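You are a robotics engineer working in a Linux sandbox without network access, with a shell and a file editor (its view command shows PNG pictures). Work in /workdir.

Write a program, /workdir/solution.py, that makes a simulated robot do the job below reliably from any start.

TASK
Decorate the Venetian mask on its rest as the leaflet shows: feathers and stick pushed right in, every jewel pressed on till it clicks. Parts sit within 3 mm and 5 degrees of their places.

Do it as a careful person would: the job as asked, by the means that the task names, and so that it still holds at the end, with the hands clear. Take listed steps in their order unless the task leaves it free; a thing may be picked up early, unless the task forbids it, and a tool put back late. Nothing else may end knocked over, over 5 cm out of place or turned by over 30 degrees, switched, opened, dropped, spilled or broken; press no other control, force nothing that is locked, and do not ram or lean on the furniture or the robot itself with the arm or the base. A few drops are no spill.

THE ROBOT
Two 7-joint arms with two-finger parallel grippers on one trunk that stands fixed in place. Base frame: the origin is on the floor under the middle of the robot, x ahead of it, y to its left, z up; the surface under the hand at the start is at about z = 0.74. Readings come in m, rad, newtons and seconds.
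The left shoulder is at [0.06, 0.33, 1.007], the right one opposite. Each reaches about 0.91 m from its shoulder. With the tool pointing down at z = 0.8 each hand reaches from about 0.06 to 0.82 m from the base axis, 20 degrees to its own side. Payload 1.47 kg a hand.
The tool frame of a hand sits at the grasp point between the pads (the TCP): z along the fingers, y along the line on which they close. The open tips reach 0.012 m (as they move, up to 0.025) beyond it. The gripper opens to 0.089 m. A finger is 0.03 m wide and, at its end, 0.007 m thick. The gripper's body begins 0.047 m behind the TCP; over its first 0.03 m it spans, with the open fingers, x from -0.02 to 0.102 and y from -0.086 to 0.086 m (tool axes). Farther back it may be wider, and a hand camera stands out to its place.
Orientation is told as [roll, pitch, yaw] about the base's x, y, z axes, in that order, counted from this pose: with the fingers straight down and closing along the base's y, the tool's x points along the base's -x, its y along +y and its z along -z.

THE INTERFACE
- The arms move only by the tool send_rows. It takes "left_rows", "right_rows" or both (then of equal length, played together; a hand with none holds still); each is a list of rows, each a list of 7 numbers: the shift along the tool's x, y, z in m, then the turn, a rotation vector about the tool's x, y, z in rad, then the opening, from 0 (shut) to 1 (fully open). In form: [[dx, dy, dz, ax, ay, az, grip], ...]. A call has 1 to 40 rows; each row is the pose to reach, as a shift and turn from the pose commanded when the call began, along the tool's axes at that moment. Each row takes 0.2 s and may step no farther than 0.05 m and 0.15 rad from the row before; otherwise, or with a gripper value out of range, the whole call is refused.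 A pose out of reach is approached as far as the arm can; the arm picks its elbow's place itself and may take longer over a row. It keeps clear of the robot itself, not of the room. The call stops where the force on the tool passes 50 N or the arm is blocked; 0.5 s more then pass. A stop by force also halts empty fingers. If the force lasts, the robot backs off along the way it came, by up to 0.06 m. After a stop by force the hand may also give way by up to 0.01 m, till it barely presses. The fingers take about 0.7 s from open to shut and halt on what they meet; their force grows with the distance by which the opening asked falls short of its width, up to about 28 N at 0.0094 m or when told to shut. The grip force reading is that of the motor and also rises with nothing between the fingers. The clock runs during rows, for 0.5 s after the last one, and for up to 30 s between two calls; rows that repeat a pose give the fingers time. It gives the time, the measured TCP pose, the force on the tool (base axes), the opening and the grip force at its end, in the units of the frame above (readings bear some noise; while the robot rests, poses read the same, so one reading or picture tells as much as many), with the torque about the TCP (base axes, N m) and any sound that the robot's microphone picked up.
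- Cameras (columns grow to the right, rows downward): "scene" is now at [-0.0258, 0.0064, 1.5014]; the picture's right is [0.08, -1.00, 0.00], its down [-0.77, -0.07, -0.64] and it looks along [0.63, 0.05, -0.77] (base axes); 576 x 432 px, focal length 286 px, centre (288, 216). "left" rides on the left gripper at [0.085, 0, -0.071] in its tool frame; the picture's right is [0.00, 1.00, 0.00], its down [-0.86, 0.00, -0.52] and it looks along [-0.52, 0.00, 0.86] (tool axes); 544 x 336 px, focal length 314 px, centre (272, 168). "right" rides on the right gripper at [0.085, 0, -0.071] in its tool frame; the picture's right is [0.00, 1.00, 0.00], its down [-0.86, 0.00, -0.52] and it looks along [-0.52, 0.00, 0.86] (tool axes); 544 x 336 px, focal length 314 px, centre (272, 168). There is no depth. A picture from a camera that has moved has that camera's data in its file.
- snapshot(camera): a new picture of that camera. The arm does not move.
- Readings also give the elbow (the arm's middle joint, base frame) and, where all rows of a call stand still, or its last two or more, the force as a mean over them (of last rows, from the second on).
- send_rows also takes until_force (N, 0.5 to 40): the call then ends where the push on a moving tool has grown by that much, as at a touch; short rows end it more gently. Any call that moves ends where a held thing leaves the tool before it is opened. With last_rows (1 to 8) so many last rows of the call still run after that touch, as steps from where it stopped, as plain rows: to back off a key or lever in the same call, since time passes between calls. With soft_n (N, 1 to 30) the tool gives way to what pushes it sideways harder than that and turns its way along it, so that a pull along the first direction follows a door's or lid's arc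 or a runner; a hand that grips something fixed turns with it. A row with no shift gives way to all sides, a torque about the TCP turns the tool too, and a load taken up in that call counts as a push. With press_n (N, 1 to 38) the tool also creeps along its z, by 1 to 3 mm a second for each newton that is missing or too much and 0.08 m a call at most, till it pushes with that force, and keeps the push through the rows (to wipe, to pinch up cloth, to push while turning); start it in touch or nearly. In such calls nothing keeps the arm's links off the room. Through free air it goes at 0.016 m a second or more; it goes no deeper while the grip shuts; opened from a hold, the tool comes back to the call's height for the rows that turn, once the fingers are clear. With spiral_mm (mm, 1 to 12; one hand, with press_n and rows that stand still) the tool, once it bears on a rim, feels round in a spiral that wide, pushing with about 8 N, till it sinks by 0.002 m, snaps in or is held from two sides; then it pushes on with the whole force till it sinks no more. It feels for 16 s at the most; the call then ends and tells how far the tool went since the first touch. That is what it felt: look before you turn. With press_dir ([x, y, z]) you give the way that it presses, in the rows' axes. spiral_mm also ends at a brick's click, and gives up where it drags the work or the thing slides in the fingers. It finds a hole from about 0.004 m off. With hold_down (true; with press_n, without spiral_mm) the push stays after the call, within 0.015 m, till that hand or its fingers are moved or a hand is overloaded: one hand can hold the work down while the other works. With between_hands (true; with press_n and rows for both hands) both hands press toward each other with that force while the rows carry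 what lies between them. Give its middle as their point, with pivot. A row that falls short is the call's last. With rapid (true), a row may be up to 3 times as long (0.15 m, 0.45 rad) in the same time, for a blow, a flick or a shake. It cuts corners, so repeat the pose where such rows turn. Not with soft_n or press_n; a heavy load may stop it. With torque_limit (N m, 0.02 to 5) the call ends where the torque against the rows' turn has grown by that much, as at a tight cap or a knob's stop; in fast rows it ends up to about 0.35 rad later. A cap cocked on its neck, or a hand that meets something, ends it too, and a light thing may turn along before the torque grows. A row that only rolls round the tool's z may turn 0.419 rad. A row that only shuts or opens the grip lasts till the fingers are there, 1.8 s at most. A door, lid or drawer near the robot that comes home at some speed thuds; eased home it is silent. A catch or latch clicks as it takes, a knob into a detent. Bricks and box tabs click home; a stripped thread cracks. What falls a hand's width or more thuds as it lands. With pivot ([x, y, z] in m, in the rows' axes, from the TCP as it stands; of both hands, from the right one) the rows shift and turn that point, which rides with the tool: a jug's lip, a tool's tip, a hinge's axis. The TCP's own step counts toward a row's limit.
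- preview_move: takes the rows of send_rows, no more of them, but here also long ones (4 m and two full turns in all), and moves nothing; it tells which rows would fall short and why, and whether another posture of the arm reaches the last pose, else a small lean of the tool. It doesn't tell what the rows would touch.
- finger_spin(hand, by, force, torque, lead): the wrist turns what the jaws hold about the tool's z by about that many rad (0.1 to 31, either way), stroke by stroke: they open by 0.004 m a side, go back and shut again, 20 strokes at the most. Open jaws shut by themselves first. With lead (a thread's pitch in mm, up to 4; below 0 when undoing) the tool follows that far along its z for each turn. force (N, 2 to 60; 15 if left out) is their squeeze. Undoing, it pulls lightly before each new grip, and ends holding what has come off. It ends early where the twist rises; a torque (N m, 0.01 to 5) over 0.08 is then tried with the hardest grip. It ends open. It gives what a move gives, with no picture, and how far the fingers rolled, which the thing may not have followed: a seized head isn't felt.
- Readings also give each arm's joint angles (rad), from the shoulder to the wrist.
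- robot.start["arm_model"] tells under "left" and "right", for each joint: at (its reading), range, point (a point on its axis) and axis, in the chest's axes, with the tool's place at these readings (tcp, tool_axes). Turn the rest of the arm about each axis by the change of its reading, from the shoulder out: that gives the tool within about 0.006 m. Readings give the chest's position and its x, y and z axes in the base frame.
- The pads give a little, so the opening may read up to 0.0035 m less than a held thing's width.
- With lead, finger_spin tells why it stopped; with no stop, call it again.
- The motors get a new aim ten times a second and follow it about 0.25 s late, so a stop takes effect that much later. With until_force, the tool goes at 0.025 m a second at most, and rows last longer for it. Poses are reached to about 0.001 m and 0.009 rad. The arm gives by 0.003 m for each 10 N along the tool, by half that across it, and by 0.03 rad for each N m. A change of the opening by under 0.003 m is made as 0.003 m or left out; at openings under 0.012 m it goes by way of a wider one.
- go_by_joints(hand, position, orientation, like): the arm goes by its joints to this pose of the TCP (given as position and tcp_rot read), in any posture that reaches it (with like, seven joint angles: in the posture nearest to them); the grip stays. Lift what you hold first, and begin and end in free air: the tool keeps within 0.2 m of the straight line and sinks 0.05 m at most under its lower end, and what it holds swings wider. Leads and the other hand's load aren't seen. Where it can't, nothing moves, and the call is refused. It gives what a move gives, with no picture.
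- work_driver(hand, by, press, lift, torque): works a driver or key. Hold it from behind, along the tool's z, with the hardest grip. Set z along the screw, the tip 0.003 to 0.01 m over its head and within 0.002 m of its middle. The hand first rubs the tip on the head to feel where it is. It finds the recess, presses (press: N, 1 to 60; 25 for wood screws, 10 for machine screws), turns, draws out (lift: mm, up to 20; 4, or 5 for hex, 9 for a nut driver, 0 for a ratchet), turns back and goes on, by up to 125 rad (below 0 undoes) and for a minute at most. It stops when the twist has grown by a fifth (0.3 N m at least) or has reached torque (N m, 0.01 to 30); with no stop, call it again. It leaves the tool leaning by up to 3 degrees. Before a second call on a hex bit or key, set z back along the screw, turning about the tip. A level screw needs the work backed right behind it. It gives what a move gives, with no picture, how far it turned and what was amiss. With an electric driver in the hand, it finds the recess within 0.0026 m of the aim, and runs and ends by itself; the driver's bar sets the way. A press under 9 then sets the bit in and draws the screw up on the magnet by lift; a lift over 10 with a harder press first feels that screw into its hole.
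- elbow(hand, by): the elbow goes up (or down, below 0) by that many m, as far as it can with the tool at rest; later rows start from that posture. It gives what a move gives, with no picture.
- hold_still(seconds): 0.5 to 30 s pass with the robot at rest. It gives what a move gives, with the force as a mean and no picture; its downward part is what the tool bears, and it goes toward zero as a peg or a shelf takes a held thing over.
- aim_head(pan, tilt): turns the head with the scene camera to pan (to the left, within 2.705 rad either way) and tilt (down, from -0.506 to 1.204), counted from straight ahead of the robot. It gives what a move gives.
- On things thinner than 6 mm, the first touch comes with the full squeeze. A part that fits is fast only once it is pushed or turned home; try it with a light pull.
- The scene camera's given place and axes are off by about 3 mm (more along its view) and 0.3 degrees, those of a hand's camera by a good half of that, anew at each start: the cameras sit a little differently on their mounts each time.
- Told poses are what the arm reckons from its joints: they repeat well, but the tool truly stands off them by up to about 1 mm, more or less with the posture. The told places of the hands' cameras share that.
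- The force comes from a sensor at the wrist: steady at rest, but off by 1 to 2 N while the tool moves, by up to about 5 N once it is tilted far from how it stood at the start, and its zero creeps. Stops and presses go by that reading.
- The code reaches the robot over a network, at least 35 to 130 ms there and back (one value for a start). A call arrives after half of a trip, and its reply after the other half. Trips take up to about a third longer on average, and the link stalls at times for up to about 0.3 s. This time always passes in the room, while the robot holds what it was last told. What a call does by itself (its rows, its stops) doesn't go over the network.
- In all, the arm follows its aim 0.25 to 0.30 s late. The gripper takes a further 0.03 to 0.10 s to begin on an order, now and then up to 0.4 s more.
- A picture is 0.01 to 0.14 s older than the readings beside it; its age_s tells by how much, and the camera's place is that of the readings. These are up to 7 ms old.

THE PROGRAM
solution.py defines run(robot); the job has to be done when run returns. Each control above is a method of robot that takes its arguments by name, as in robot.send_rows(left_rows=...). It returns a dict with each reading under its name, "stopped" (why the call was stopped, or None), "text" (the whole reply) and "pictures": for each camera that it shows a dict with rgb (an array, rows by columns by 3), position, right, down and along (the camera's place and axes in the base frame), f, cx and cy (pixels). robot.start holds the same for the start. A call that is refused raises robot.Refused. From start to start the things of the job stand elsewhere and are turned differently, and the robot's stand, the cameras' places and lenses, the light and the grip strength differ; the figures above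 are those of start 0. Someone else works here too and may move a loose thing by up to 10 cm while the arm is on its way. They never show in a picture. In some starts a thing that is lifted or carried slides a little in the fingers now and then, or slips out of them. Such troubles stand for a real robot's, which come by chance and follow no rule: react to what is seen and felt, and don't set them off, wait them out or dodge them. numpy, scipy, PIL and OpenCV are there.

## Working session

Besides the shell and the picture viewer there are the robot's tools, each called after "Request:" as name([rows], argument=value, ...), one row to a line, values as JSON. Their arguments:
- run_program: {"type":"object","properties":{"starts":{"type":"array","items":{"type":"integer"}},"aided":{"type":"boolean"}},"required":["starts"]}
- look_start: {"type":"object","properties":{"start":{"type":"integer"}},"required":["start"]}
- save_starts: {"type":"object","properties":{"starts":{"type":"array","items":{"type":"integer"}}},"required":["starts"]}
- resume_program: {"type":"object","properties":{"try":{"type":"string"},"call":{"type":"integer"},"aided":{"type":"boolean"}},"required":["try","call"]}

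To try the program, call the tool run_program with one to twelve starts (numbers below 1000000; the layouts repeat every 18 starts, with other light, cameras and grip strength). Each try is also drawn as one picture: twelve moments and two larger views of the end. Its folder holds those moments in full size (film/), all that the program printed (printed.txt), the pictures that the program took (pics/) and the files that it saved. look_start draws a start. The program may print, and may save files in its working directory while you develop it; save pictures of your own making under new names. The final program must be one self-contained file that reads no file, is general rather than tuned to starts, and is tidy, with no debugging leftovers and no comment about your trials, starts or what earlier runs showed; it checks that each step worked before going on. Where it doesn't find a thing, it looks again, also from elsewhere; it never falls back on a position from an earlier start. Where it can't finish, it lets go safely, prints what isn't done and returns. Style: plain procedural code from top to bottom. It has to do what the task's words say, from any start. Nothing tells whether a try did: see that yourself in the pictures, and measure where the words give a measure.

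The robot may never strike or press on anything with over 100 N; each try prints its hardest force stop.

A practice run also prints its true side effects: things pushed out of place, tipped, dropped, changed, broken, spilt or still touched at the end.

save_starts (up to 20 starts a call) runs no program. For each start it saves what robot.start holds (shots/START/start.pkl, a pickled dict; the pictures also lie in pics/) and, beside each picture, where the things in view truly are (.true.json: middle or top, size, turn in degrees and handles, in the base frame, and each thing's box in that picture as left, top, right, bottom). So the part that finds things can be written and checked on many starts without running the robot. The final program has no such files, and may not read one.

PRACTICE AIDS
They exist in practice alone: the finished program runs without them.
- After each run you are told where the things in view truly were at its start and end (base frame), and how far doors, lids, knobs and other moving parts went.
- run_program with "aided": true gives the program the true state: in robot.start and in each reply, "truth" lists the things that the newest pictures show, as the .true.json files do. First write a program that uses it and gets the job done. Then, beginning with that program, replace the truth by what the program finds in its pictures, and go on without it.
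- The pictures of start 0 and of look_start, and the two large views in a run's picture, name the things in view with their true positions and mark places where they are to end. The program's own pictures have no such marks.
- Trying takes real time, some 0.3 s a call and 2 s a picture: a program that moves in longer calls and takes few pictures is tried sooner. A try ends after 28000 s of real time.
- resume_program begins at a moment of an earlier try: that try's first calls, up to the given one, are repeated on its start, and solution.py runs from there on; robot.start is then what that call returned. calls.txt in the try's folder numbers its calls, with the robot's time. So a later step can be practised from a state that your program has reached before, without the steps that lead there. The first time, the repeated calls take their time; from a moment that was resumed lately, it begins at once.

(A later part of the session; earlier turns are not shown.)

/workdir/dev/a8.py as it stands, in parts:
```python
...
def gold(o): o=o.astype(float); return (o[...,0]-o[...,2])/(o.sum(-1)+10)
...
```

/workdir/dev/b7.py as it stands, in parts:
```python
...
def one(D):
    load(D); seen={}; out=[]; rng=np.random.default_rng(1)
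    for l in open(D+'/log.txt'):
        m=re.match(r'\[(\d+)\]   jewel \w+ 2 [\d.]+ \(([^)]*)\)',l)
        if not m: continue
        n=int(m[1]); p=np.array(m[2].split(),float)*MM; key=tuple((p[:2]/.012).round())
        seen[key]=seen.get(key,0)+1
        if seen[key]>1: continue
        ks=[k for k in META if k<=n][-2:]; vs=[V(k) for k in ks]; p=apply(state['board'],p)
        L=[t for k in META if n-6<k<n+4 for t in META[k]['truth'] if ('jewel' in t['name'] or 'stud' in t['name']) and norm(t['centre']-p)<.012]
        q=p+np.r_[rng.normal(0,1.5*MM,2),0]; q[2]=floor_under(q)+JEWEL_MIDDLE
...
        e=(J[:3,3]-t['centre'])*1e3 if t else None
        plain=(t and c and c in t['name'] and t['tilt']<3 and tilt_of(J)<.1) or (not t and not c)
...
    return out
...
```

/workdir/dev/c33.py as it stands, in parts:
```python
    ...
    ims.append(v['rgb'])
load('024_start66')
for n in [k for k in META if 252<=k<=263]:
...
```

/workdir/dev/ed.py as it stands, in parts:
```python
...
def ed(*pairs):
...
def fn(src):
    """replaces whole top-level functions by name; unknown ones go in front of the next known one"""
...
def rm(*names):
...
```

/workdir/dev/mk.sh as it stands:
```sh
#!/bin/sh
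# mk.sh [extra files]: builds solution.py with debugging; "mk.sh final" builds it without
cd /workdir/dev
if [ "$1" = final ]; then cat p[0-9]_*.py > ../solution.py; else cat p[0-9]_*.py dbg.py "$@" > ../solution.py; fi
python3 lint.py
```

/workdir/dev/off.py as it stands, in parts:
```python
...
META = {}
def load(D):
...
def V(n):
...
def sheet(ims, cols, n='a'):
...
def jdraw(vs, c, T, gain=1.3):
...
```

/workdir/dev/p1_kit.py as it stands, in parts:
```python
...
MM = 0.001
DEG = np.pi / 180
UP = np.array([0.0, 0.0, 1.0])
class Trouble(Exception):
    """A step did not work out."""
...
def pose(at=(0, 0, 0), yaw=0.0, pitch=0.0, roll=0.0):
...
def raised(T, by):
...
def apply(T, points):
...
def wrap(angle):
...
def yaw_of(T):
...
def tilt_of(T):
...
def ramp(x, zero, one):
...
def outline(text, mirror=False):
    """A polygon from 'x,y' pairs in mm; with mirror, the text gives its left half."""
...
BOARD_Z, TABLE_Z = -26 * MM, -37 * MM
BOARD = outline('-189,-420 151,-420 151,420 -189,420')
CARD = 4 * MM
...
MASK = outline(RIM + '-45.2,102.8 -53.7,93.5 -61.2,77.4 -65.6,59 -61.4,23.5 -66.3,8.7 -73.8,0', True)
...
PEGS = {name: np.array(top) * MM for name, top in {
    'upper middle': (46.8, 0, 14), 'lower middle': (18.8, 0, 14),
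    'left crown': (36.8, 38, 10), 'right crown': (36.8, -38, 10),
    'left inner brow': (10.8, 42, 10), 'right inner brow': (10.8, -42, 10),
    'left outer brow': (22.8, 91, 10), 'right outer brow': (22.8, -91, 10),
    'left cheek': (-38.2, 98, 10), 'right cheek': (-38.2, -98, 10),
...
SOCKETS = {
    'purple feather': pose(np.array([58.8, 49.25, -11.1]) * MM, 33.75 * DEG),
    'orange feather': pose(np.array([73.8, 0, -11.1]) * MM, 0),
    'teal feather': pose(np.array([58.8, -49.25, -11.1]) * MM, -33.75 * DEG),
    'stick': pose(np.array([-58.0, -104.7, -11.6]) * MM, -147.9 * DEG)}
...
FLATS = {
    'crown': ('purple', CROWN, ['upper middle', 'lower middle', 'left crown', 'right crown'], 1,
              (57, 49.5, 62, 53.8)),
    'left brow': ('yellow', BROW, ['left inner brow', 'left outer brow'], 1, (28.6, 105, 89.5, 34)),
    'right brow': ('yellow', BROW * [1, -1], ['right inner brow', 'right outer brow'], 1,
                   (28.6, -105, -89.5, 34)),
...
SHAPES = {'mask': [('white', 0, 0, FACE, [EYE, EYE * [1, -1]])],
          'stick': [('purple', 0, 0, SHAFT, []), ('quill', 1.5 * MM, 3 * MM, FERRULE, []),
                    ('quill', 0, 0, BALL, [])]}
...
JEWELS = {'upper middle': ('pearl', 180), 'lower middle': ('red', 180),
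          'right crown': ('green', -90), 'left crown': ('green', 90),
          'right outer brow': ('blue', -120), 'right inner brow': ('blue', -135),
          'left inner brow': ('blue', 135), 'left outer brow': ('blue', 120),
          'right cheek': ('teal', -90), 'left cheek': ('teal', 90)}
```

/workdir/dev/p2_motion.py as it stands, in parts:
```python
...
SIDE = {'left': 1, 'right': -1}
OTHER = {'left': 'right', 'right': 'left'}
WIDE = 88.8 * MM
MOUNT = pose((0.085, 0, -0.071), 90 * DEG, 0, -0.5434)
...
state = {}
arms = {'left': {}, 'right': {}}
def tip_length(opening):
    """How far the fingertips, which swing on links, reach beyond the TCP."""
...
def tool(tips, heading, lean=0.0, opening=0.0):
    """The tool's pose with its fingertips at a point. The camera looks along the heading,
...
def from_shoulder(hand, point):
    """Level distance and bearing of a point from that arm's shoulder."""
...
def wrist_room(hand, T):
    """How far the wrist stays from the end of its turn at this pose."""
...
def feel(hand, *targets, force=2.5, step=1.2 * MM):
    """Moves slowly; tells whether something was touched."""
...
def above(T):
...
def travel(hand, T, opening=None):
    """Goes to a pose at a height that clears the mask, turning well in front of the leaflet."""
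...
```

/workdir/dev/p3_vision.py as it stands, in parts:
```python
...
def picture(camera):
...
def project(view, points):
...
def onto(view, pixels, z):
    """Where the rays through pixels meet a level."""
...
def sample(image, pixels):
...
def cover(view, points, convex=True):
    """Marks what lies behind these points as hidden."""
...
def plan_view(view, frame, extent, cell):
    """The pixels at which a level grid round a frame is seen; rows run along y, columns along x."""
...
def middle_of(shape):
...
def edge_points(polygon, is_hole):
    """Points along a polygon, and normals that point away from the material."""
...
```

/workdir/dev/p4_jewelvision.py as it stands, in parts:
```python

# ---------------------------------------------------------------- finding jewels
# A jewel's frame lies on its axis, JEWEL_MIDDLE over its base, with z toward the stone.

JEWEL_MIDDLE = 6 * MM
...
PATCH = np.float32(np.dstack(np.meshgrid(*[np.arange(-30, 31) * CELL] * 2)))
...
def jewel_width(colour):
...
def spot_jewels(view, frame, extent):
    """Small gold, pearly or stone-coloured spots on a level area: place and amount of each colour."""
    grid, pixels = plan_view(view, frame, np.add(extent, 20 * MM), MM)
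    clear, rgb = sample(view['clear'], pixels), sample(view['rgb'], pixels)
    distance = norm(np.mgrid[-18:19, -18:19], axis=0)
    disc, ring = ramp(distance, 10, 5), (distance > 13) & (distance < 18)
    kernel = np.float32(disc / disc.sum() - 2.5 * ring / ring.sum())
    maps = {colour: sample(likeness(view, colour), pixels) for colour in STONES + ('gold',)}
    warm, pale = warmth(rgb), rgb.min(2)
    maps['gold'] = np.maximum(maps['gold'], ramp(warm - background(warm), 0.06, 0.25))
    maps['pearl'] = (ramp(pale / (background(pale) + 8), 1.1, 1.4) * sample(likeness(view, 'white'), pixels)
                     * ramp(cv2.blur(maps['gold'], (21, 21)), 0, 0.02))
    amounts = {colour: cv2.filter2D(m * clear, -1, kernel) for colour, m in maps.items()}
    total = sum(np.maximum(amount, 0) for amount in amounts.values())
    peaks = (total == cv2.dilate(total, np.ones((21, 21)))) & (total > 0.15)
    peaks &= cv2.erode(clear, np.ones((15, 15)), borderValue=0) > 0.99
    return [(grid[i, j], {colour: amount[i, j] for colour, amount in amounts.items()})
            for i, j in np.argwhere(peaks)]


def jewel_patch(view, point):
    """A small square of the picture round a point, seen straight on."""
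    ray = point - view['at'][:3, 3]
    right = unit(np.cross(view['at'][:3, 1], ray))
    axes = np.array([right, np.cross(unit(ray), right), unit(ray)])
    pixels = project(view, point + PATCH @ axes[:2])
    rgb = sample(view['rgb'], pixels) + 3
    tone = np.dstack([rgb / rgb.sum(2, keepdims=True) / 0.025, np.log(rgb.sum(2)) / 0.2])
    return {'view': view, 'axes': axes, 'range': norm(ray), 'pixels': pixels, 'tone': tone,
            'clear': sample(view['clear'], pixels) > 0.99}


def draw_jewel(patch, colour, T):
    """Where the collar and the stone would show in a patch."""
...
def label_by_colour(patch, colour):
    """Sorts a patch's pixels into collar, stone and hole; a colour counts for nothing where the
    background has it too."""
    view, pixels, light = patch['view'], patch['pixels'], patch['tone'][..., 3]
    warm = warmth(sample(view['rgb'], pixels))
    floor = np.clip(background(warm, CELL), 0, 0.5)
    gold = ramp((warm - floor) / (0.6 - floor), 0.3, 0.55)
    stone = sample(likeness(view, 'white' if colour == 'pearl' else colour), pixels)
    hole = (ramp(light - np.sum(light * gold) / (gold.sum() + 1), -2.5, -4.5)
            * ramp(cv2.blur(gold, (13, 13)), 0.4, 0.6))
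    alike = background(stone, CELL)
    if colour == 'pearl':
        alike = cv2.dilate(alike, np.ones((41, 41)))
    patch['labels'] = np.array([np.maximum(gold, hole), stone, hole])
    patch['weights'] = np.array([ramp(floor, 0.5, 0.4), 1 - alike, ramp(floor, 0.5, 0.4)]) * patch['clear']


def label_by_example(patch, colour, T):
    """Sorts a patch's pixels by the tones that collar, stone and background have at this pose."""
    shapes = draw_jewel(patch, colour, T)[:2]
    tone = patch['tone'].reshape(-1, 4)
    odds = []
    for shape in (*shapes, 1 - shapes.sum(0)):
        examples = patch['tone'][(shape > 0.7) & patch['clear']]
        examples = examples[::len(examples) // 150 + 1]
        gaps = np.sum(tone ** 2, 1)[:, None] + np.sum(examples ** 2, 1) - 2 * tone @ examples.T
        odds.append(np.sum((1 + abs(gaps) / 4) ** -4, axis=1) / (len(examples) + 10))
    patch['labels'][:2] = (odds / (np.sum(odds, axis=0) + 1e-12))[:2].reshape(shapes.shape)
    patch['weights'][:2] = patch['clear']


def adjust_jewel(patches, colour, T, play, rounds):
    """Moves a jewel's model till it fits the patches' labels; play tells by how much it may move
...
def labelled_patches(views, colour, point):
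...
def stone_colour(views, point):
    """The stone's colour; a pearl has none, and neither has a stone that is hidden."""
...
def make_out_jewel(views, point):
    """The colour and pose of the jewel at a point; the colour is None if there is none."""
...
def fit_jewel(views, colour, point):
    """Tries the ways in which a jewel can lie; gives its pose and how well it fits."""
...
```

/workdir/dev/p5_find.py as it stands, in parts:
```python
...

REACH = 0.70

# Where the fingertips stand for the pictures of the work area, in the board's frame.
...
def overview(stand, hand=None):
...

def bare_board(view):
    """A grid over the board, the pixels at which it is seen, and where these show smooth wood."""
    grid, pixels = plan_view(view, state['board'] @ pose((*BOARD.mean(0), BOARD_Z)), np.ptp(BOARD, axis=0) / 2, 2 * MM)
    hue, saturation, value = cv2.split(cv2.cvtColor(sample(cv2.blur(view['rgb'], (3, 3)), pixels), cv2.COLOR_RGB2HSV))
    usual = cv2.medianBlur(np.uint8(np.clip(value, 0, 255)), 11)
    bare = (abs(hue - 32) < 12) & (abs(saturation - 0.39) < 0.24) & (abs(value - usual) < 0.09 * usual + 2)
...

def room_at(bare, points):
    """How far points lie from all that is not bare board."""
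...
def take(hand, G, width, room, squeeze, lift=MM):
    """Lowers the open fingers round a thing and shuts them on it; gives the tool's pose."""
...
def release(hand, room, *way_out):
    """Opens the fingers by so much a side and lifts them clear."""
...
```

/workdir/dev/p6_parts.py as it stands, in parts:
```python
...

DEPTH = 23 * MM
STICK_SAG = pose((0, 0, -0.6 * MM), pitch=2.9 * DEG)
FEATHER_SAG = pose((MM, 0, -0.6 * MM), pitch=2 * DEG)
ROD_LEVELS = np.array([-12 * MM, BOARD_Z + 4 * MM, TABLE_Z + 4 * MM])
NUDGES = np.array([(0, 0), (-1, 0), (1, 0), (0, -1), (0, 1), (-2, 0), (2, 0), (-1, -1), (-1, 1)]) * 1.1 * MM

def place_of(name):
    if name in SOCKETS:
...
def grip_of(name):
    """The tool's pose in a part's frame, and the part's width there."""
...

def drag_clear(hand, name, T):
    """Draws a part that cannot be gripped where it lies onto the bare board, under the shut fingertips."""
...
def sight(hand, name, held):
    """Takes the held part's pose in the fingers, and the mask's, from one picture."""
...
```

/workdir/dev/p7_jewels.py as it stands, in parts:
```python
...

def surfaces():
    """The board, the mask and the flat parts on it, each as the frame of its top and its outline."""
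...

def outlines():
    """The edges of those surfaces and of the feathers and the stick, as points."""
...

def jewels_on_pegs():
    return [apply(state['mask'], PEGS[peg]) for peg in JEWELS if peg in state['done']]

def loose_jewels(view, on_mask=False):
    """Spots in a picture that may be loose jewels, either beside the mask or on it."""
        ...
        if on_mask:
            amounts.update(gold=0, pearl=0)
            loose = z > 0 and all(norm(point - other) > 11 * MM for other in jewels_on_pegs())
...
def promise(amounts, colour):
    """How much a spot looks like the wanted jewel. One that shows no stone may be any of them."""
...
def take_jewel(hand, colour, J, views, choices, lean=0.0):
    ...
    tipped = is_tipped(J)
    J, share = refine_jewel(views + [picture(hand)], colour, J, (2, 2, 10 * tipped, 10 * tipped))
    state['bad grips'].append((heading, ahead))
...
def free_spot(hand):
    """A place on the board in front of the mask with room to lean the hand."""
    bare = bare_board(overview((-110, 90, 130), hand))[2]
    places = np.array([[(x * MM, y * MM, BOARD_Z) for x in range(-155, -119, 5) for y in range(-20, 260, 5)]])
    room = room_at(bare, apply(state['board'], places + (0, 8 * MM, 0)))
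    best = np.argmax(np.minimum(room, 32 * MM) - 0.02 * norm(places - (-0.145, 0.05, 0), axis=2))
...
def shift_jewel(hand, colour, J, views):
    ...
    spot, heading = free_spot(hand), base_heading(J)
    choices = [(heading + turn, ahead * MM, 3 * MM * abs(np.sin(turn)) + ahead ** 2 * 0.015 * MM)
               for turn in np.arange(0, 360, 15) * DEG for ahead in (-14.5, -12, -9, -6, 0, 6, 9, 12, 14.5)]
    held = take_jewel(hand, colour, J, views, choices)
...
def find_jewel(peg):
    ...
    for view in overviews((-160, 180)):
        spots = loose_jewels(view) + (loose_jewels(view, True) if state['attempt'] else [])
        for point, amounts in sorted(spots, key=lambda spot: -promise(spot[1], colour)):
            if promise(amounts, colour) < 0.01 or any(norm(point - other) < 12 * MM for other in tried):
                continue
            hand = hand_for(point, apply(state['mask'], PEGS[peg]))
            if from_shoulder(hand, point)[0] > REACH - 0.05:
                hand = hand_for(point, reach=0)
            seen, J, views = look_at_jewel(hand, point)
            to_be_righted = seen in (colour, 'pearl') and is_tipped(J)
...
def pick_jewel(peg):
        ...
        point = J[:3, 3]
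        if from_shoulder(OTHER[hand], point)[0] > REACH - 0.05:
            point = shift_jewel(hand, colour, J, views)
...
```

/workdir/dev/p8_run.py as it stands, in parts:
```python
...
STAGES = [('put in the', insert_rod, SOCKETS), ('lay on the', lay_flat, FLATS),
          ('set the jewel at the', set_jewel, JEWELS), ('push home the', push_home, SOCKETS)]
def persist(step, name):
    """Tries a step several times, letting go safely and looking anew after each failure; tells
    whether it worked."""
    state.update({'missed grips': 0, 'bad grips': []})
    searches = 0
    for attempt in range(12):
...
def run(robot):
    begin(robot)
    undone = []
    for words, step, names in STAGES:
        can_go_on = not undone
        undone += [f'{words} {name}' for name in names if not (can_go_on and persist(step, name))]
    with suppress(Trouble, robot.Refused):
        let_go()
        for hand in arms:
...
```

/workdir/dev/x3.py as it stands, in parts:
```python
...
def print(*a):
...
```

View /workdir/pics/a.png

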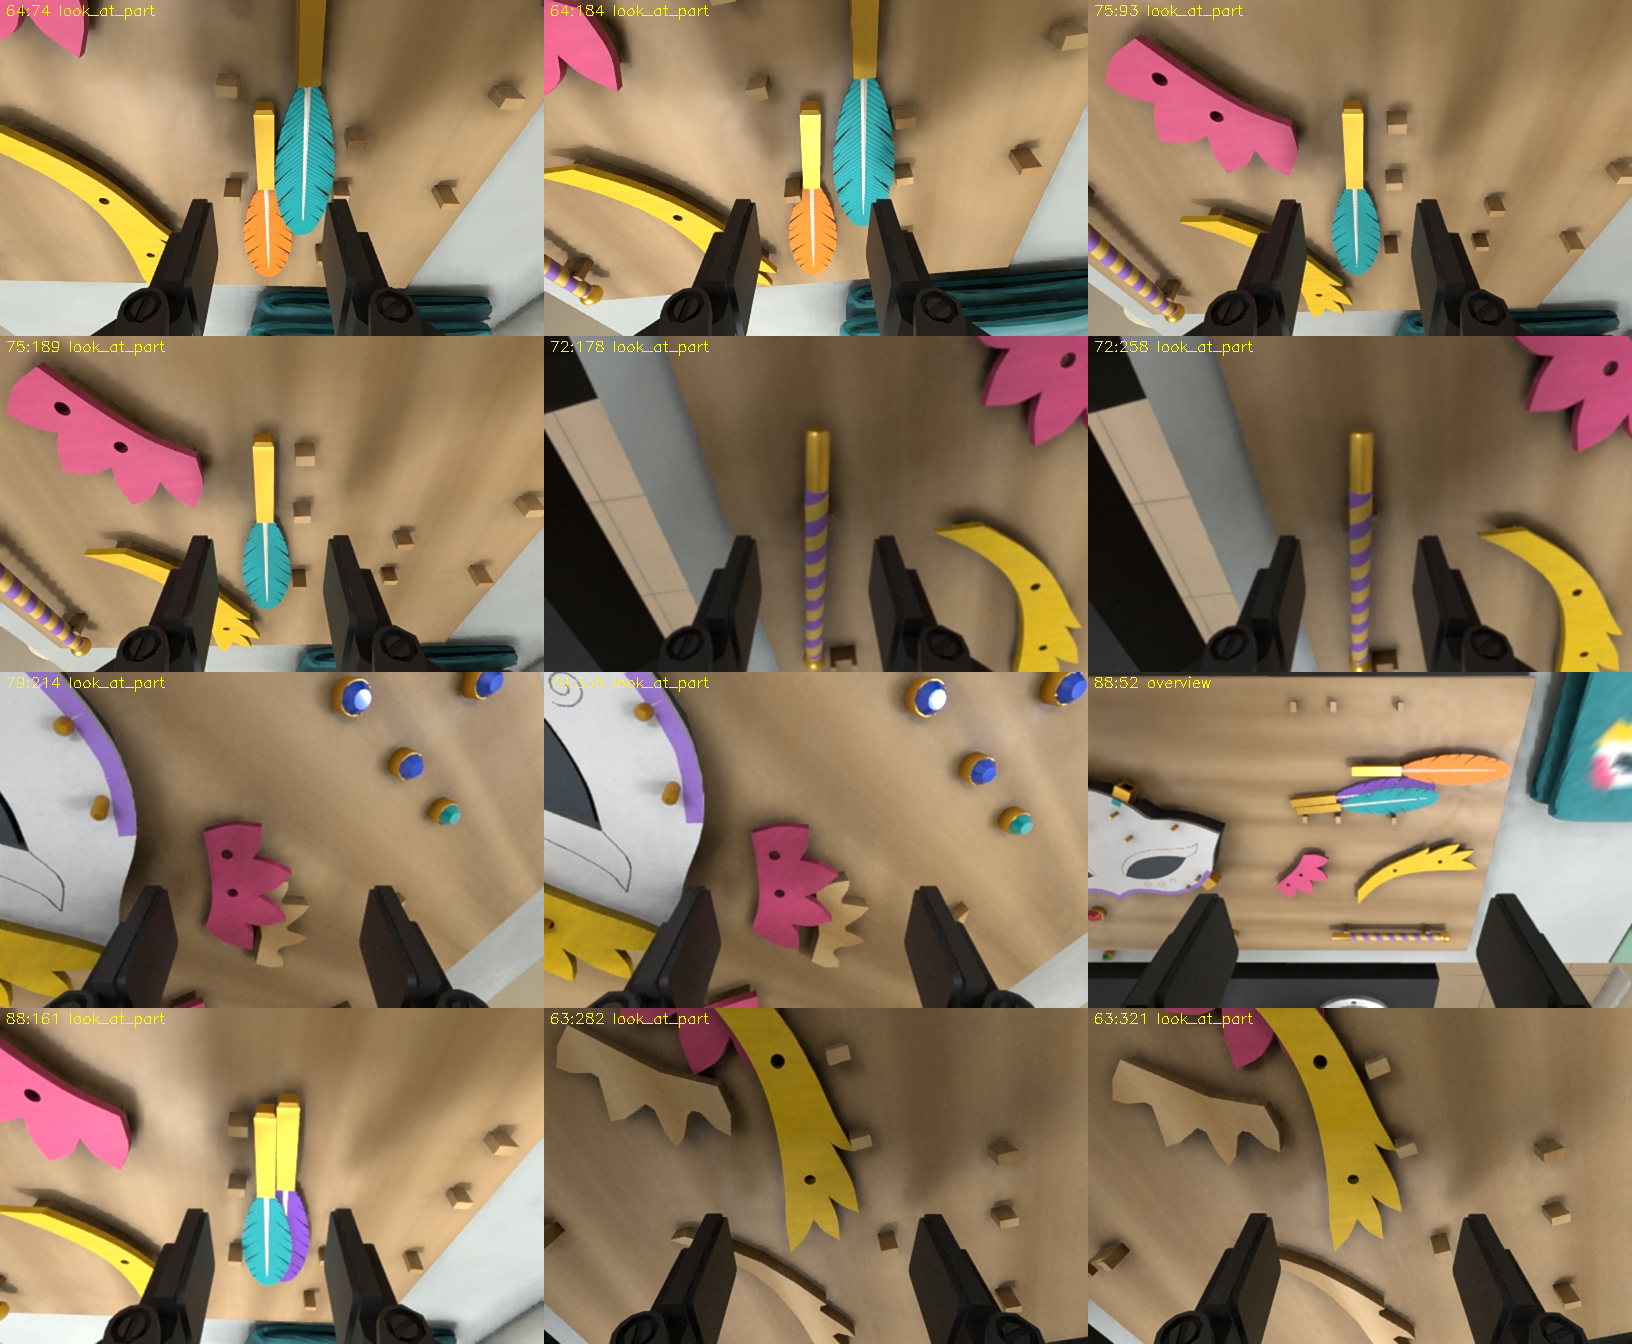

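```bash
cd /workdir/dev; mkdir -p bak6; cp p*.py dbg.py bak6; cat > c36.py <<'E'
from ed import *
rm('place_of','surfaces','floor_under','outlines','jewels_on_pegs','drag_clear')
ed('''DEPTH = 23 * MM
STICK_SAG = pose((0, 0, -0.6 * MM), pitch=2.9 * DEG)
FEATHER_SAG = pose((MM, 0, -0.6 * MM), pitch=2 * DEG)
''','')
ed('''# ---------------------------------------------------------------- finding jewels
''','''# ---------------------------------------------------------------- what is on the mask

DEPTH = 23 * MM
STICK_SAG = pose((0, 0, -0.6 * MM), pitch=2.9 * DEG)
FEATHER_SAG = pose((MM, 0, -0.6 * MM), pitch=2 * DEG)


def place_of(name):
    if name in SOCKETS:
        sag = STICK_SAG if name == 'stick' else FEATHER_SAG
        return state['mask'] @ SOCKETS[name] @ sag @ pose((-DEPTH, 0, 0))
    return raised(state['mask'], CARD * FLATS[name][3])


def surfaces():
    """The board, the mask and the flat parts on it, each as the frame of its top and its outline."""
    return ([(raised(state['board'], BOARD_Z), BOARD), (state['mask'], MASK)]
            + [(place_of(name), FLATS[name][1]) for name in FLATS if name in state['done']])


def floor_under(point):
    """The height of what a jewel with its middle at this point lies on."""
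    return max([T[2, 3] for T, edge in surfaces() if T[2, 3] < max(point[2], state['board'][2, 3] - CARD)
                and cv2.pointPolygonTest(np.float32(edge), apply(inv(T), point)[:2], False) > 0],
               default=state['board'][2, 3] + TABLE_Z)


def rim(T, edge):
    return apply(T, np.insert(edge_points(edge, False)[0], 2, 0, axis=1))


def rims_of(names):
    return [rim(place_of(name), layer[3]) for name in names for layer in SHAPES[name]]


def outlines():
    """The edges of the surfaces and of the feathers and the stick, as points."""
    return [rim(T, edge) for T, edge in surfaces()] + rims_of(SOCKETS)


def jewels_on_pegs():
    return [apply(state['mask'], PEGS[peg]) for peg in JEWELS if peg in state['done']]


def plain(view):
    """Where a picture shows none of the parts on the mask that could pass for a jewel's gold."""
    if 'plain' not in view:
        blank = dict(view, clear=np.ones_like(view['clear']))
        for points in rims_of([*SOCKETS, 'left brow', 'right brow']):
            cover(blank, points, False)
        margin = int(4 * MM * view['f'] / (view['at'][2, 3] - state['mask'][2, 3] - BOARD_Z))
        view['plain'] = cv2.erode(blank['clear'], np.ones((3, 3)), iterations=margin)
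    return view['plain']


# ---------------------------------------------------------------- finding jewels
''')
ed('''                     * ramp(cv2.blur(maps['gold'], (21, 21)), 0, 0.02))
''','''                     * ramp(cv2.blur(maps['gold'], (21, 21)), 0, 0.02))
    maps['gold'] *= sample(plain(view), pixels)
''',
"""            'clear': sample(view['clear'], pixels) > 0.99}""","""            'clear': sample(view['clear'], pixels) > 0.99, 'plain': sample(plain(view), pixels)}""",
"""    patch['labels'] = np.array([np.maximum(gold, hole), stone, hole])
    patch['weights'] = np.array([ramp(floor, 0.5, 0.4), 1 - alike, ramp(floor, 0.5, 0.4)]) * patch['clear']
""","""    dull = ramp(floor, 0.5, 0.4) * patch['plain']
    patch['labels'] = np.array([np.maximum(gold, hole), stone, hole])
    patch['weights'] = np.array([dull, 1 - alike, dull]) * patch['clear']
""",
"""    patch['weights'][:2] = patch['clear']
""","""    patch['weights'][:2] = patch['clear'] * patch['plain'], patch['clear']
""")
fn('''def agreement(patch, colour, T):
    """How well a jewel's collar covers the gold in a patch or, where little of it can be told
    from the background, how well its stone covers that colour. NaN if both are out of sight."""
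    window = (norm(PATCH, axis=2) < jewel_width(colour) / 2 + 4.5 * MM) * patch['clear']
    for label, shape, weight in zip(patch['labels'], draw_jewel(patch, colour, T), (patch['plain'], 1)):
        seen, drawn = label * window * weight, shape * patch['clear'] * weight
        if drawn.sum() > 0.5 * shape.sum() + 10:
            return 2 * np.minimum(seen, drawn).sum() / (seen.sum() + drawn.sum())
    return np.nan


def refine_jewel(views, colour, T, play):
    """Gives a jewel's pose, and how well it fits in the poorest view."""
    patches = labelled_patches(views, colour, T[:3, 3])
    by_colour = [dict(patch, labels=patch['labels'].copy()) for patch in patches]
    P = adjust_jewel(patches, colour, T, play, 5)[1]
    for _ in range(2):
        for patch in patches:
            label_by_example(patch, colour, P)
        P = adjust_jewel(patches, colour, T, play, 6)[1]
    return P, np.nan_to_num(np.fmin.reduce([agreement(patch, colour, P) for patch in by_colour]))
''')
fn('''def jewel_picture(hand, point):
    """A picture in which the mask counts as hiding a jewel that lies lower."""
    view = picture(hand)
    for T, edge in surfaces()[1:]:
        if T[2, 3] > point[2] + 12 * MM:
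            cover(view, rim(T, edge), False)
    return view


def viewpoints(hand, point):
    """Two poses from which a hand sees a point from either side. They are turned round it where
    the arm would not reach them, and after failed attempts."""
    wanted = np.pi + 0.7 * np.sin(2 * (state['attempt'] // 2))

    def pair(heading):
        return [above(pose(point, heading) @ tool(np.array([45, 80 * side, 50]) * MM, 0)) for side in (1, -1)]

    def cost(heading):
        far = np.array([from_shoulder(hand, T[:3, 3])[0] for T in pair(heading)])
        return abs(heading - wanted) + 100 * norm(far - np.clip(far, NEAREST, REACH))

    heading = min(wanted + np.arange(-90, 91, 10) * DEG, key=cost)
    return sorted(pair(heading), key=lambda T: norm((T - arms[hand]['at'])[:3, 3]))


def look_at_jewel(hand, point):
    """Pictures a jewel from two sides; gives its colour, its pose and the pictures."""
    views = []
    for T in viewpoints(hand, point):
        travel(hand, T, WIDE)
        views.append(jewel_picture(hand, point))
        near = [spot for spot, _ in spot_jewels(views[-1], pose(point), (15 * MM, 15 * MM))
                if norm(spot - point) < 25 * MM]
        if near and len(views) == 1:
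            point = min(near, key=lambda spot: norm(spot - point))
    levels = state['board'][2, 3] + JEWEL_MIDDLE + np.array([BOARD_Z, TABLE_Z])
    for level in (point[2], *levels[abs(levels - point[2]) > 3 * MM]):
        colour, J = make_out_jewel(views, onto(views[0], project(views[0], point), level))
        if colour and all(norm(J[:3, 3] - other) > 9 * MM for other in jewels_on_pegs()):
            return colour, J, views
    return None, J, views
''')
ed("REACH = 0.70\n","NEAREST, REACH = 0.16, 0.70\n")
E
python3 c36.py; cat b7.py; ./mk.sh
```

```text
from off import *
import re
from multiprocessing import Pool
def one(D):
    load(D); seen={}; out=[]; rng=np.random.default_rng(1)
    for l in open(D+'/log.txt'):
        m=re.match(r'\[(\d+)\]   jewel \w+ 2 [\d.]+ \(([^)]*)\)',l)
        if not m: continue
        n=int(m[1]); p=np.array(m[2].split(),float)*MM; key=tuple((p[:2]/.012).round())
        seen[key]=seen.get(key,0)+1
        if seen[key]>1: continue
        ks=[k for k in META if k<=n][-2:]; vs=[V(k) for k in ks]; p=apply(state['board'],p)
        L=[t for k in META if n-6<k<n+4 for t in META[k]['truth'] if ('jewel' in t['name'] or 'stud' in t['name']) and norm(t['centre']-p)<.012]
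        q=p+np.r_[rng.normal(0,1.5*MM,2),0]; q[2]=floor_under(q)+JEWEL_MIDDLE
        c,J=make_out_jewel(vs,q); t=L[0] if L else None
        e=(J[:3,3]-t['centre'])*1e3 if t else None
        plain=(t and c and c in t['name'] and t['tilt']<3 and tilt_of(J)<.1) or (not t and not c)
        out.append((plain,f"{D[-2:]} {n} {c} tilt {tilt_of(J)/DEG:.0f} z {(J-state['board'])[2,3]*1e3:.0f} "+(f"{t['name'][:5]} {t['tilt']} {e.round(1)}" if t else 'NONE')))
    return out
if __name__=='__main__':
    with Pool(4) as P: R=sum(P.map(one,sorted(glob.glob(f'/workdir/runs/{sys.argv[1]}_*'))),[])
    print(sum(bool(r[0]) for r in R),'plain'); print('\n'.join(r[1] for r in R if not r[0]))
undefined drag_clear in pick_part
1605 lines
```

```bash
cd /workdir/dev; cat > c37.py <<'E'
from ed import *
fn('''def other_grips(name):
    """All the ways in which the pads meet a part at opposite points: a frame between them, with y
    along the line on which they close, and the width."""
    points = np.vstack([edge_points(layer[3], False)[0] for layer in SHAPES[name]])
    for heading in np.arange(0, 360, 180 if name in SOCKETS else 6) * DEG:
        along, across = (points @ pose(yaw=heading)[:2, :2]).T
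        for x in np.arange(along.min(), along.max(), 5 * MM):
            xs, ys = (values[abs(along - x) < 15 * MM] for values in (along - x, across))
            a, b = (xs[(abs(ys - y) < 0.7 * MM) & (abs(xs) < 11 * MM)] for y in (ys.min(), ys.max()))
            if 7 * MM < np.ptp(ys) < 78 * MM and abs(a[:, None] - b).min(initial=1) < 0.12 * np.ptp(ys):
                yield pose(yaw=heading) @ pose((x, (ys.min() + ys.max()) / 2, 0)), np.ptp(ys)


def footprint(G, width):
    """Points under the fingertips as they come down for a grip."""
    return apply(G, [(x * MM, side * (width / 2 + y * MM), tip_length(width))
                     for x in range(-15, 16, 3) for y in (5, 8, 11) for side in (1, -1)])


def failures_at(G):
    return sum(norm((G - B)[:3, 3]) < 12 * MM and abs(G[:3, 1] @ B[:3, 1]) > 0.95 for B in state['bad grips'])


def free_grip(hand, name, T):
    """The grip for which the fingers have the most room where a part lies, and the width there."""
    middle = apply(T, middle_of(SHAPES[name])[0])
    room = room_on_board(overview(apply(inv(state['board']), middle) / MM + (-20, 0, 150), hand))

    def upright(frame, width):
        x, y, z = (T @ frame)[:3, 1]
        return (pose((T @ frame)[:3, 3], np.arctan2(-x, y), 0, np.arcsin(z))
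                @ tool((0, 0, -5 * MM), 0, 0, width)), width

    def cost(grip):
        G, width = grip
        near_leaflet = (inv(state['board']) @ G @ MOUNT)[0, 3] > 140 * MM
        return (ramp(room(footprint(G, width)[None]), 4 * MM, 0).mean() + 2 * abs(G[2, 1])
                + 2 * norm(G[:2, 3] - middle[:2]) + failures_at(G) + near_leaflet + (wrist_room(hand, G) < 15 * DEG))

    return min((upright(*grip) for grip in other_grips(name)), key=cost)


def set_aside(hand, name, T):
    """Lays a part on the bare board, where it can be gripped in the usual way."""
    room = room_on_board(overview((-100, 60 * SIDE[hand], 170), hand))
    G, width = free_grip(hand, name, T)
    points = np.vstack([rim(np.eye(4), layer[3])[::2] for layer in SHAPES[name]]
                       + [footprint(*grip_of(name)), footprint(inv(T) @ G, width)])
    centred = pose(-middle_of(SHAPES[name])[0])
    places = [state['board'] @ pose((x * MM, y * MM, BOARD_Z + CARD), yaw * DEG) @ centred
              for x in range(-160, -99, 10) for y in range(-160, 161, 10) for yaw in range(0, 360, 15)]
    crowding = ramp(room(np.array([apply(P, points) for P in places])), 12 * MM, 0).mean(1)
    turns = np.array([abs(wrap(yaw_of(P) - yaw_of(T))) for P in places])
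    place = places[np.argmin(crowding + 0.02 * turns)]
    travel(hand, above(G), width + 8 * MM)
    down = place @ inv(T) @ lift_part(hand, G, width, 4 * MM, min(width, 6 * MM))
    travel(hand, raised(down, 20 * MM))
    feel(hand, raised(down, -4 * MM), step=2 * MM)
    release(hand, 4 * MM)


def lift_part(hand, G, width, room, squeeze):
    at = take(hand, G, width, room, squeeze)
    if feel(hand, raised(at, 10 * MM), force=5, step=4 * MM):
        release(hand, 3 * MM)
        raise Trouble('it is caught on something')
    return at


def pick_part(hand, name, T):
    """Grips a part and lifts it a little; gives its pose in the tool's frame."""
    grip, width = grip_of(name)
    if tilt_of(T) > 8 * DEG or failures_at(T @ grip):
        set_aside(hand, name, T)
        raise Trouble('it had to be laid on the bare board first')
    held = inv(lift_part(hand, T @ grip, width, 5 * MM, 8 * MM if name in SOCKETS else 5.5 * MM)) @ T
    held[1, 3] = inv(grip)[1, 3]
    return held
''')
ed('''    at = take(hand, G, width, room, squeeze)
    if feel(hand, raised(at, 10 * MM), force=5, step=4 * MM):
        release(hand, 3 * MM)
        raise Trouble('it is caught on something')
''','''    state['bad grips'].append(G)
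    at = take(hand, G, width, room, squeeze)
    if feel(hand, raised(at, 10 * MM), force=5, step=4 * MM):
        release(hand, 3 * MM)
        raise Trouble('it is caught on something')
    state['bad grips'].pop()
''')
rm('room_at')
ed('def bare_board(view):','def room_on_board(view):')
fn('''def room_on_board(view):
    """Gives a function that tells how far rows of points lie from all that is not smooth wood."""
    area = state['board'] @ pose((*BOARD.mean(0), BOARD_Z))
    pixels = plan_view(view, area, np.ptp(BOARD, axis=0) / 2, 2 * MM)[1]
    rgb = sample(cv2.blur(view['rgb'], (3, 3)), pixels)
    hue, saturation, value = cv2.split(cv2.cvtColor(rgb, cv2.COLOR_RGB2HSV))
    usual = cv2.medianBlur(np.uint8(np.clip(value, 0, 255)), 11)
    bare = ((abs(hue - 32) < 12) & (abs(saturation - 0.39) < 0.24)
            & (abs(value - usual) < 0.09 * usual + 2) & (sample(view['clear'], pixels) > 0.99))
    room = cv2.distanceTransform(np.pad(np.uint8(bare), 1), cv2.DIST_L2, 5) * 2 * MM
    return lambda points: sample(room, (apply(inv(state['board']), points)[..., :2] - BOARD[0]) / (2 * MM) + 1)
''')
ed('''    bare = bare_board(overview((-110, 90, 130), hand))[2]
''','''    room_at = room_on_board(overview((-110, 90, 130), hand))
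''','room_at(bare, apply','room_at(apply',
"state.update({'missed grips': 0, 'bad grips': []})\n    searches = 0","state['bad grips'], searches = [], 0",
"views + [picture(hand)], colour","views + [jewel_picture(hand, J[:3, 3])], colour",
'''    choices = [(heading + turn, ahead * MM, 3 * MM * abs(np.sin(turn)) + ahead ** 2 * 0.015 * MM)
''','''    askew = 0.2 + 3.5 * np.sin(tilt_of(J))
    choices = [(heading + turn, ahead * MM, (askew * abs(np.sin(turn)) + 0.015 * ahead ** 2) * MM)
''',
'''        spots = loose_jewels(view) + (loose_jewels(view, True) if state['attempt'] else [])
        for point, amounts in sorted(spots, key=lambda spot: -promise(spot[1], colour)):
''','''        strays = loose_jewels(view, True) if state['attempt'] else []
        for point, amounts in strays + sorted(loose_jewels(view), key=lambda spot: -promise(spot[1], colour)):
''',
'''            hand = hand_for(point, apply(state['mask'], PEGS[peg]))
            if from_shoulder(hand, point)[0] > REACH - 0.05:
                hand = hand_for(point, reach=0)
''','''            hand = hand_for(point, apply(state['mask'], PEGS[peg]))
            if not is_handy(hand, point):
                hand = hand_for(point, reach=0)
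''',
"if from_shoulder(OTHER[hand], point)[0] > REACH - 0.05:","if not is_handy(OTHER[hand], point):",
'''    undone = []
    for words, step, names in STAGES:
        can_go_on = not undone
        undone += [f'{words} {name}' for name in names if not (can_go_on and persist(step, name))]
''','''    undone = []
    for words, step, names in STAGES:
        for _ in range(0 if undone else 2):  # A part may come free once the others are in place.
            names = [name for name in names if not persist(step, name)]
        undone += [f'{words} {name}' for name in names]
''')
fn('''def stretch(hand, point):
    """How far an arm reaches out to a point; one that is too near the shoulder counts as far."""
    far = from_shoulder(hand, point)[0]
    return REACH + NEAREST - far if far < NEAREST + 0.01 else far


def is_handy(hand, point):
    return stretch(hand, point) < REACH - 0.05


def hand_for(*points, reach=REACH):
    """The hand at work if it reaches the points, else the one that reaches them better."""
    far = {hand: max(stretch(hand, point) for point in points) for hand in arms}
    return state['hand'] if far[state['hand']] < reach else min(far, key=far.get)
''')
E
python3 c37.py; ./mk.sh; time python3 b7.py 024 | cut -c1-70 | column -c 200
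```

```text
1678 linesbash: column: command not found

real	0m53.061s
user	1m44.269s
sys	0m0.466s
```

```bash
cd /workdir/dev; sed -i 's/        c,J=make_out_jewel(vs,q)/        for v in vs:\n            for T,e in surfaces()[1:]:\n                if T[2,3]>q[2]+.012: cover(v,rim(T,e),False)\n        c,J=make_out_jewel(vs,q)/' b7.py; python3 b7.py 024 | cut -c1-70 | paste - - -
```

```text
137 plain	63 567 pearl tilt 180 z -31 blue  180 [0.1 0.7 0.3]	69 350 green tilt 94 z -31 green 90 [-0.2  0.8 -0.5]
69 369 green tilt 98 z -20 green 90 [ 0.4  0.3 -0.7]	69 545 blue tilt 96 z -20 blue  90 [ 0.7  0.6 -0.3]	69 564 blue tilt 92 z -20 blue  90 [ 0.5 -0.2 -0.5]
76 271 pearl tilt 134 z -32 green 128 [-0.9  0.6 -0.5]	76 290 green tilt 133 z -21 green 128 [-0.5  0.8 -0.9]	76 311 teal tilt 86 z -30 teal  90 [-1.9  0.2  0.1]
76 589 teal tilt 98 z -19 teal  90 [-0.1  0.1  0.1]	79 417 pearl tilt 123 z -31 blue  128 [-0.1  0.4  0.2]	79 436 blue tilt 132 z -20 blue  128 [-0.2  0.1 -0.1]
85 332 pearl tilt 121 z -31 blue  128 [-0.3 -0.4 -0.1]	85 353 blue tilt 131 z -21 blue  128 [-1.1 -0.3 -1. ]	
```

```bash
cd /workdir/dev; sed -i "s/or (not t and not c)$/or (not t and not c) or (t and c and t['tilt']>80 and abs(tilt_of(J)\/DEG-t['tilt'])<12 and norm(e)<2.2)/" b7.py; python3 b7.py 022 | cut -c1-70 | paste - - -;  python3 b7.py 023 | cut -c1-70 | paste - - -; cat > c38.py <<'E'
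from off import *
from multiprocessing import Pool
def one(D):
    load(D); out=[]; n=0
    for k,d in META.items():
        if d['where']=='overview' and d['name'] in JEWELS:
            v=V(k); px=project(v,state['mask'][:3,3])
            if not (0<px[0]<544 and 20<px[1]<336): continue
            n+=1
            if n>6: break
            for p,a in LJ(v,True):
                L=[t for t in d['truth'] if ('jewel' in t['name'] or 'stud' in t['name']) and norm((t['centre']-p)[:2])<.012]
                out.append(f"{D[-2:]}:{k} {(apply(inv(state['board']),p)[:2]*1e3).round()} "+' '.join(f'{c[:2]}{x:.2f}' for c,x in a.items() if x>.05)+(' REAL' if L else ''))
    return out
import inspect
src=inspect.getsource(loose_jewels).replace('amounts.update(gold=0, pearl=0)','pass').replace('def loose_jewels','def LJ'); exec(src)
if __name__=='__main__':
    load('024_start66'); vs=[V(k) for k in (254,256,261)]
    t=[t for t in META[254]['truth'] if 'stud' in t['name']][0]
    for v in vs:
        print([(((p-t['centre'])*1e3).round(1),round(promise(a,'pearl'),2)) for p,a in spot_jewels(v,pose(t['centre']),(.02,.02))], [((p-t['centre'])*1e3).round() for p,a in loose_jewels(v)])
    c,J=make_out_jewel(vs[:2],t['centre']+[.002,-.002,0]); print(c,(J[:3,3]-t['centre'])*1e3,tilt_of(J))
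    J,s=refine_jewel(vs,c,J,(2,2,0,0)); print((J[:3,3]-t['centre'])*1e3,s)
    with Pool(4) as P: R=sum(P.map(one,sorted(glob.glob('/workdir/runs/024_*'))),[])
    print(len(R)); print(' | '.join(R[:70]))
E
python3 c38.py
```

```text
54 plain	46 312 teal tilt 0 z -19 NONE	49 523 blue tilt 132 z -20 blue  128 [-1.1 -1.9 -1.4]
144 plain		
[(array([-1.,  1.,  0.]), np.float32(0.43))] [array([-1.,  0., -1.])]
[(array([-2.,  0.,  0.]), np.float32(0.35))] [array([  33., -189.,   -1.]), array([-3.,  1., -1.])]
[] []Traceback (most recent call last):
  File "/workdir/dev/c38.py", line 22, in <module>
    c,J=make_out_jewel(vs[:2],t['centre']+[.002,-.002,0]); print(c,(J[:3,3]-t['centre'])*1e3,tilt_of(J))
        ~~~~~~~~~~~~~~^^^^^^^^^^^^^^^^^^^^^^^^^^^^^^^^^^^
  File "/workdir/dev/p4_jewelvision.py", line 237, in make_out_jewel
    colour = stone_colour(views, point)
  File "/workdir/dev/p4_jewelvision.py", line 223, in stone_colour
    patches = [jewel_patch(view, point) for view in views]
               ~~~~~~~~~~~^^^^^^^^^^^^^
  File "/workdir/dev/p4_jewelvision.py", line 115, in jewel_patch
    ray = point - view['at'][:3, 3]
          ~~~~~~^~~~~~~~~~~~~~~~~~~
ValueError: operands could not be broadcast together with shapes (6,) (3,) 
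```

```bash
cd /workdir/dev; sed -i "s/t\['centre'\]+\[.002/np.array(t['centre'])+[.002/" c38.py; python3 c38.py | tail -4; grep -h "^\[312\]" ../runs/022_start46/log.txt | cut -c1-150
```

```text
pearl [-0.65 -0.12  0.3 ] 0.0
[-0.5  -0.1   0.71] 0.49489838
129
55:414 [-12. -21.] pe0.53 | 55:414 [-21.  29.] pe0.57 | 55:414 [36. 43.] go0.16 | 55:414 [-27.  84.] go0.09 pe0.61 | 63:542 [-51. -80.] re0.09 go0.07 | 63:542 [-26. -79.] pe0.72 | 63:542 [  5. -47.] pe0.27 REAL | 63:542 [-19. -24.] pe0.58 | 63:542 [-19.  25.] pe0.58 | 63:542 [-25.  81.] pe0.68 | 63:542 [-51.  83.] re0.11 go0.06 | 63:542 [-35. 100.] re0.14 go0.12 | 63:614 [-15. -25.] pe0.55 | 63:614 [-21.  29.] pe0.50 | 63:614 [38. 41.] go0.16 | 63:614 [-27.  84.] go0.09 pe0.62 | 63:618 [-28. -82.] go0.17 pe0.64 | 63:618 [-20. -27.] pe0.58 | 63:618 [-16.  19.] pe0.66 | 63:632 [-50. -79.] re0.09 go0.06 | 63:632 [-25. -78.] pe0.71 | 63:632 [  6. -47.] pe0.26 REAL | 63:632 [-19. -22.] pe0.59 | 63:632 [-19.  26.] pe0.59 | 63:632 [-25.  81.] go0.06 pe0.68 | 63:632 [-50.  82.] re0.10 go0.07 | 63:632 [-35.  99.] re0.15 go0.12 | 63:640 [-20.  31.] pe0.42 | 63:640 [35. 42.] go0.19 | 63:640 [-25.  87.] go0.06 pe0.64 | 63:655 [-26. -84.] go0.09 pe0.67 | 63:655 [-20. -28.] pe0.54 | 66:272 [-28. -83.] go0.09 pe0.66 | 66:272 [ 35. -40.] go0.15 | 66:272 [-21. -28.] pe0.45 | 66:272 [22. -2.] go0.16 | 66:272 [-13.  22.] pe0.57 | 66:279 [-16. -23.] pe0.65 | 66:279 [22.  3.] re0.09 go0.16 | 66:279 [-21.  29.] pe0.48 | 66:279 [-27.  82.] go0.08 pe0.61 | 66:282 [-25. -85.] pe0.58 | 66:282 [ 36. -41.] go0.18 | 66:282 [-19. -29.] pe0.39 | 66:284 [-26. -79.] pe0.18 | 66:284 [-20. -24.] pe0.59 | 66:284 [49. -0.] re0.11 go0.09 | 66:284 [20.  2.] re0.13 go0.09 | 66:284 [-20.  25.] pe0.60 | 66:284 [-51.  81.] re0.11 go0.06 | 66:284 [-36.  99.]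 re0.12 go0.10 | 66:313 [-19.  32.] pe0.42 | 66:313 [36. 43.] go0.19 | 66:313 [-24.  86.] pe0.63 | 66:323 [-14. -24.] pe0.60 | 66:323 [22.  3.] re0.09 go0.16 | 66:323 [-21.  29.] pe0.45 | 66:323 [-27.  83.] go0.08 pe0.61 | 66:323 [-37. 103.] re0.07 go0.11 | 69:415 [-14. -20.] pe0.64 | 69:415 [-21.  29.] pe0.49 | 69:415 [-28.  83.] go0.09 pe0.61 | 69:455 [-26. -79.] pe0.28 | 69:455 [-20. -24.] pe0.63 | 69:455 [-21.  24.] pe0.62 | 69:455 [-59.  60.] bl0.31 go0.25 | 69:455 [-27.  80.] pe0.24 | 69:455 [-36.  98.] re0.11 go0.12 | 69:491 [-14. -20.] pe0.63 | 69:491 [-21.  29.] pe0.47
[312]   jewel teal 2 0.80 (-116.9 309.7 -19.0) moved (-0.1 0.2 0.4) tilt 0 az 0 err (92.7 29.4 10.8) white T0
```

```bash
cd /workdir/dev; cat > c39.py <<'E'
from ed import *
ed('''    maps['gold'] *= sample(plain(view), pixels)
''','''    maps['gold'] *= sample(plain(view), pixels)
    maps['pearl'] *= frame[2, 3] < state['mask'][2, 3]
''',
"            amounts.update(gold=0, pearl=0)\n","",
'''            cover(blank, points, False)
''','''            cover(blank, points, False)
        for top in PEGS.values():
            cover(blank, apply(state['mask'], [top - UP * 2 * MM, top - UP * 4 * MM]))
''')
fn('''def agreement(patch, colour, T):
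    """How well a jewel's collar covers the gold in a patch. Where little of it can be told from
    the background, the stone is judged instead, and more strictly. NaN if both are out of sight."""
    window = norm(PATCH, axis=2) < jewel_width(colour) / 2 + 4.5 * MM
    weights = patch['clear'] * patch['plain'], patch['weights'][1]
    for label, shape, weight, power in zip(patch['labels'], draw_jewel(patch, colour, T), weights, (1, 2.5)):
        seen, drawn = label * weight * window, shape * weight
        if drawn.sum() > 0.5 * shape.sum() + 10:
            return (2 * np.minimum(seen, drawn).sum() / (seen.sum() + drawn.sum())) ** power
    return np.nan


def refine_jewel(views, colour, T, play):
    """Gives a jewel's pose, and how well it fits in the poorest view."""
    patches = labelled_patches(views, colour, T[:3, 3])
    P = adjust_jewel(patches, colour, T, play, 5)[1]
    for _ in range(2):
        for patch in patches:
            label_by_example(patch, colour, P)
        P = adjust_jewel(patches, colour, T, play, 6)[1]
    shares = [agreement(patch, colour, P) for patch in labelled_patches(views, colour, T[:3, 3])]
    return P, np.nan_to_num(np.fmin.reduce(shares))
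''')
E
python3 c39.py; ./mk.sh; python3 c38.py | tail -4 | cut -c1-1800; cat > c40.py <<'E'
from off import *
for r,n,p in ((71,440,(-28.4,5.6,10)),(71,471,(-28.4,5.6,10)),(79,556,(-74.9,76.7,-20))):
    load(f'024_start{r}'); vs=[V(k) for k in [k for k in META if k<=n][-2:]]; q=apply(state['board'],np.array(p)*MM)
    for v in vs:
        for T,e in surfaces()[1:]:
            if T[2,3]>q[2]+.012: cover(v,rim(T,e),False)
    c=stone_colour(vs,q); J,s=fit_jewel(vs,c,q); print(r,n,c,s,(J[:3,3]-q)*1e3,tilt_of(J))
E
python3 c40.py
```

```text
1681 lines
pearl [-0.65 -0.12  0.3 ] 0.0
[-0.5  -0.1   0.71] 0.7779064774513245
12
63:618 [-25. -82.] go0.18 | 63:632 [-35.  99.] re0.15 | 69:455 [-59.  60.] bl0.31 go0.25 | 69:491 [-60.  60.] bl0.38 go0.21 REAL | 71:436 [-31.   6.] bl0.44 REAL | 71:447 [ 51. -10.] re0.44 REAL | 71:447 [-30.   8.] bl0.22 REAL | 71:452 [-31.   3.] bl0.49 REAL | 71:467 [-31.   4.] bl0.49 REAL | 71:527 [-32.   3.] bl0.47 REAL | 76:351 [-54.  35.] re0.46 go0.37 REAL | 76:351 [-35.  99.] re0.15
71 440 blue 0.26728356 [-0.21  0.08  1.18] 0.0
71 471 blue 0.2813851 [-0.1   0.28  1.21] 0.0
79 556 green 0.681458 [-0.05  0.02  1.14] 0.0
```

```bash
cd /workdir/dev; cat > c41.py <<'E'
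from off import *
ims=[]
for r,ks,c,p in ((71,(438,440),'blue',(-28.4,5.6,10)),(63,(542,614,632),'green',(7,-52,10))):
    load(f'024_start{r}')
    for k in ks:
        v=V(k); q=apply(state['board'],np.array(p)*MM)
        L=[t for t in v['d']['truth'] if c in t['name'] and norm(t['centre']-q)<.015]
        if L: q=np.array(L[0]['centre']); print(k,apply(inv(state['board']),q)*1e3,L[0]['tilt'])
        pt=labelled_patches([v],c,q)[0]; print(agreement(pt,c,pose(q)), cv2.cvtColor(sample(v['rgb'],pt['pixels']),cv2.COLOR_RGB2HSV)[30,30])
        up=lambda a: cv2.resize(np.float32(a),None,fx=2.5,fy=2.5)
        ims.append(np.hstack([jdraw([v],c,pose(q)),up(np.dstack([pt['labels'][0],pt['labels'][1],pt['plain']*.6])*255)]))
sheet(ims,3)
E
python3 c41.py
```

```text
438 [-28.4    5.65   9.98] 0
0.6631656 [229.37   0.62  97.79]
440 [-28.4    5.65   9.98] 0
0.26553947 [228.76   0.59 114.81]
542 [ 12.26 -55.55  10.88] 128
0.0 [39.77  0.78 96.11]
614 [ 13.26 -55.55   9.88] 128
nan [0. 0. 0.]
632 [ 13.26 -55.55   9.88] 128
0.0 [40.54  0.79 99.96]
```

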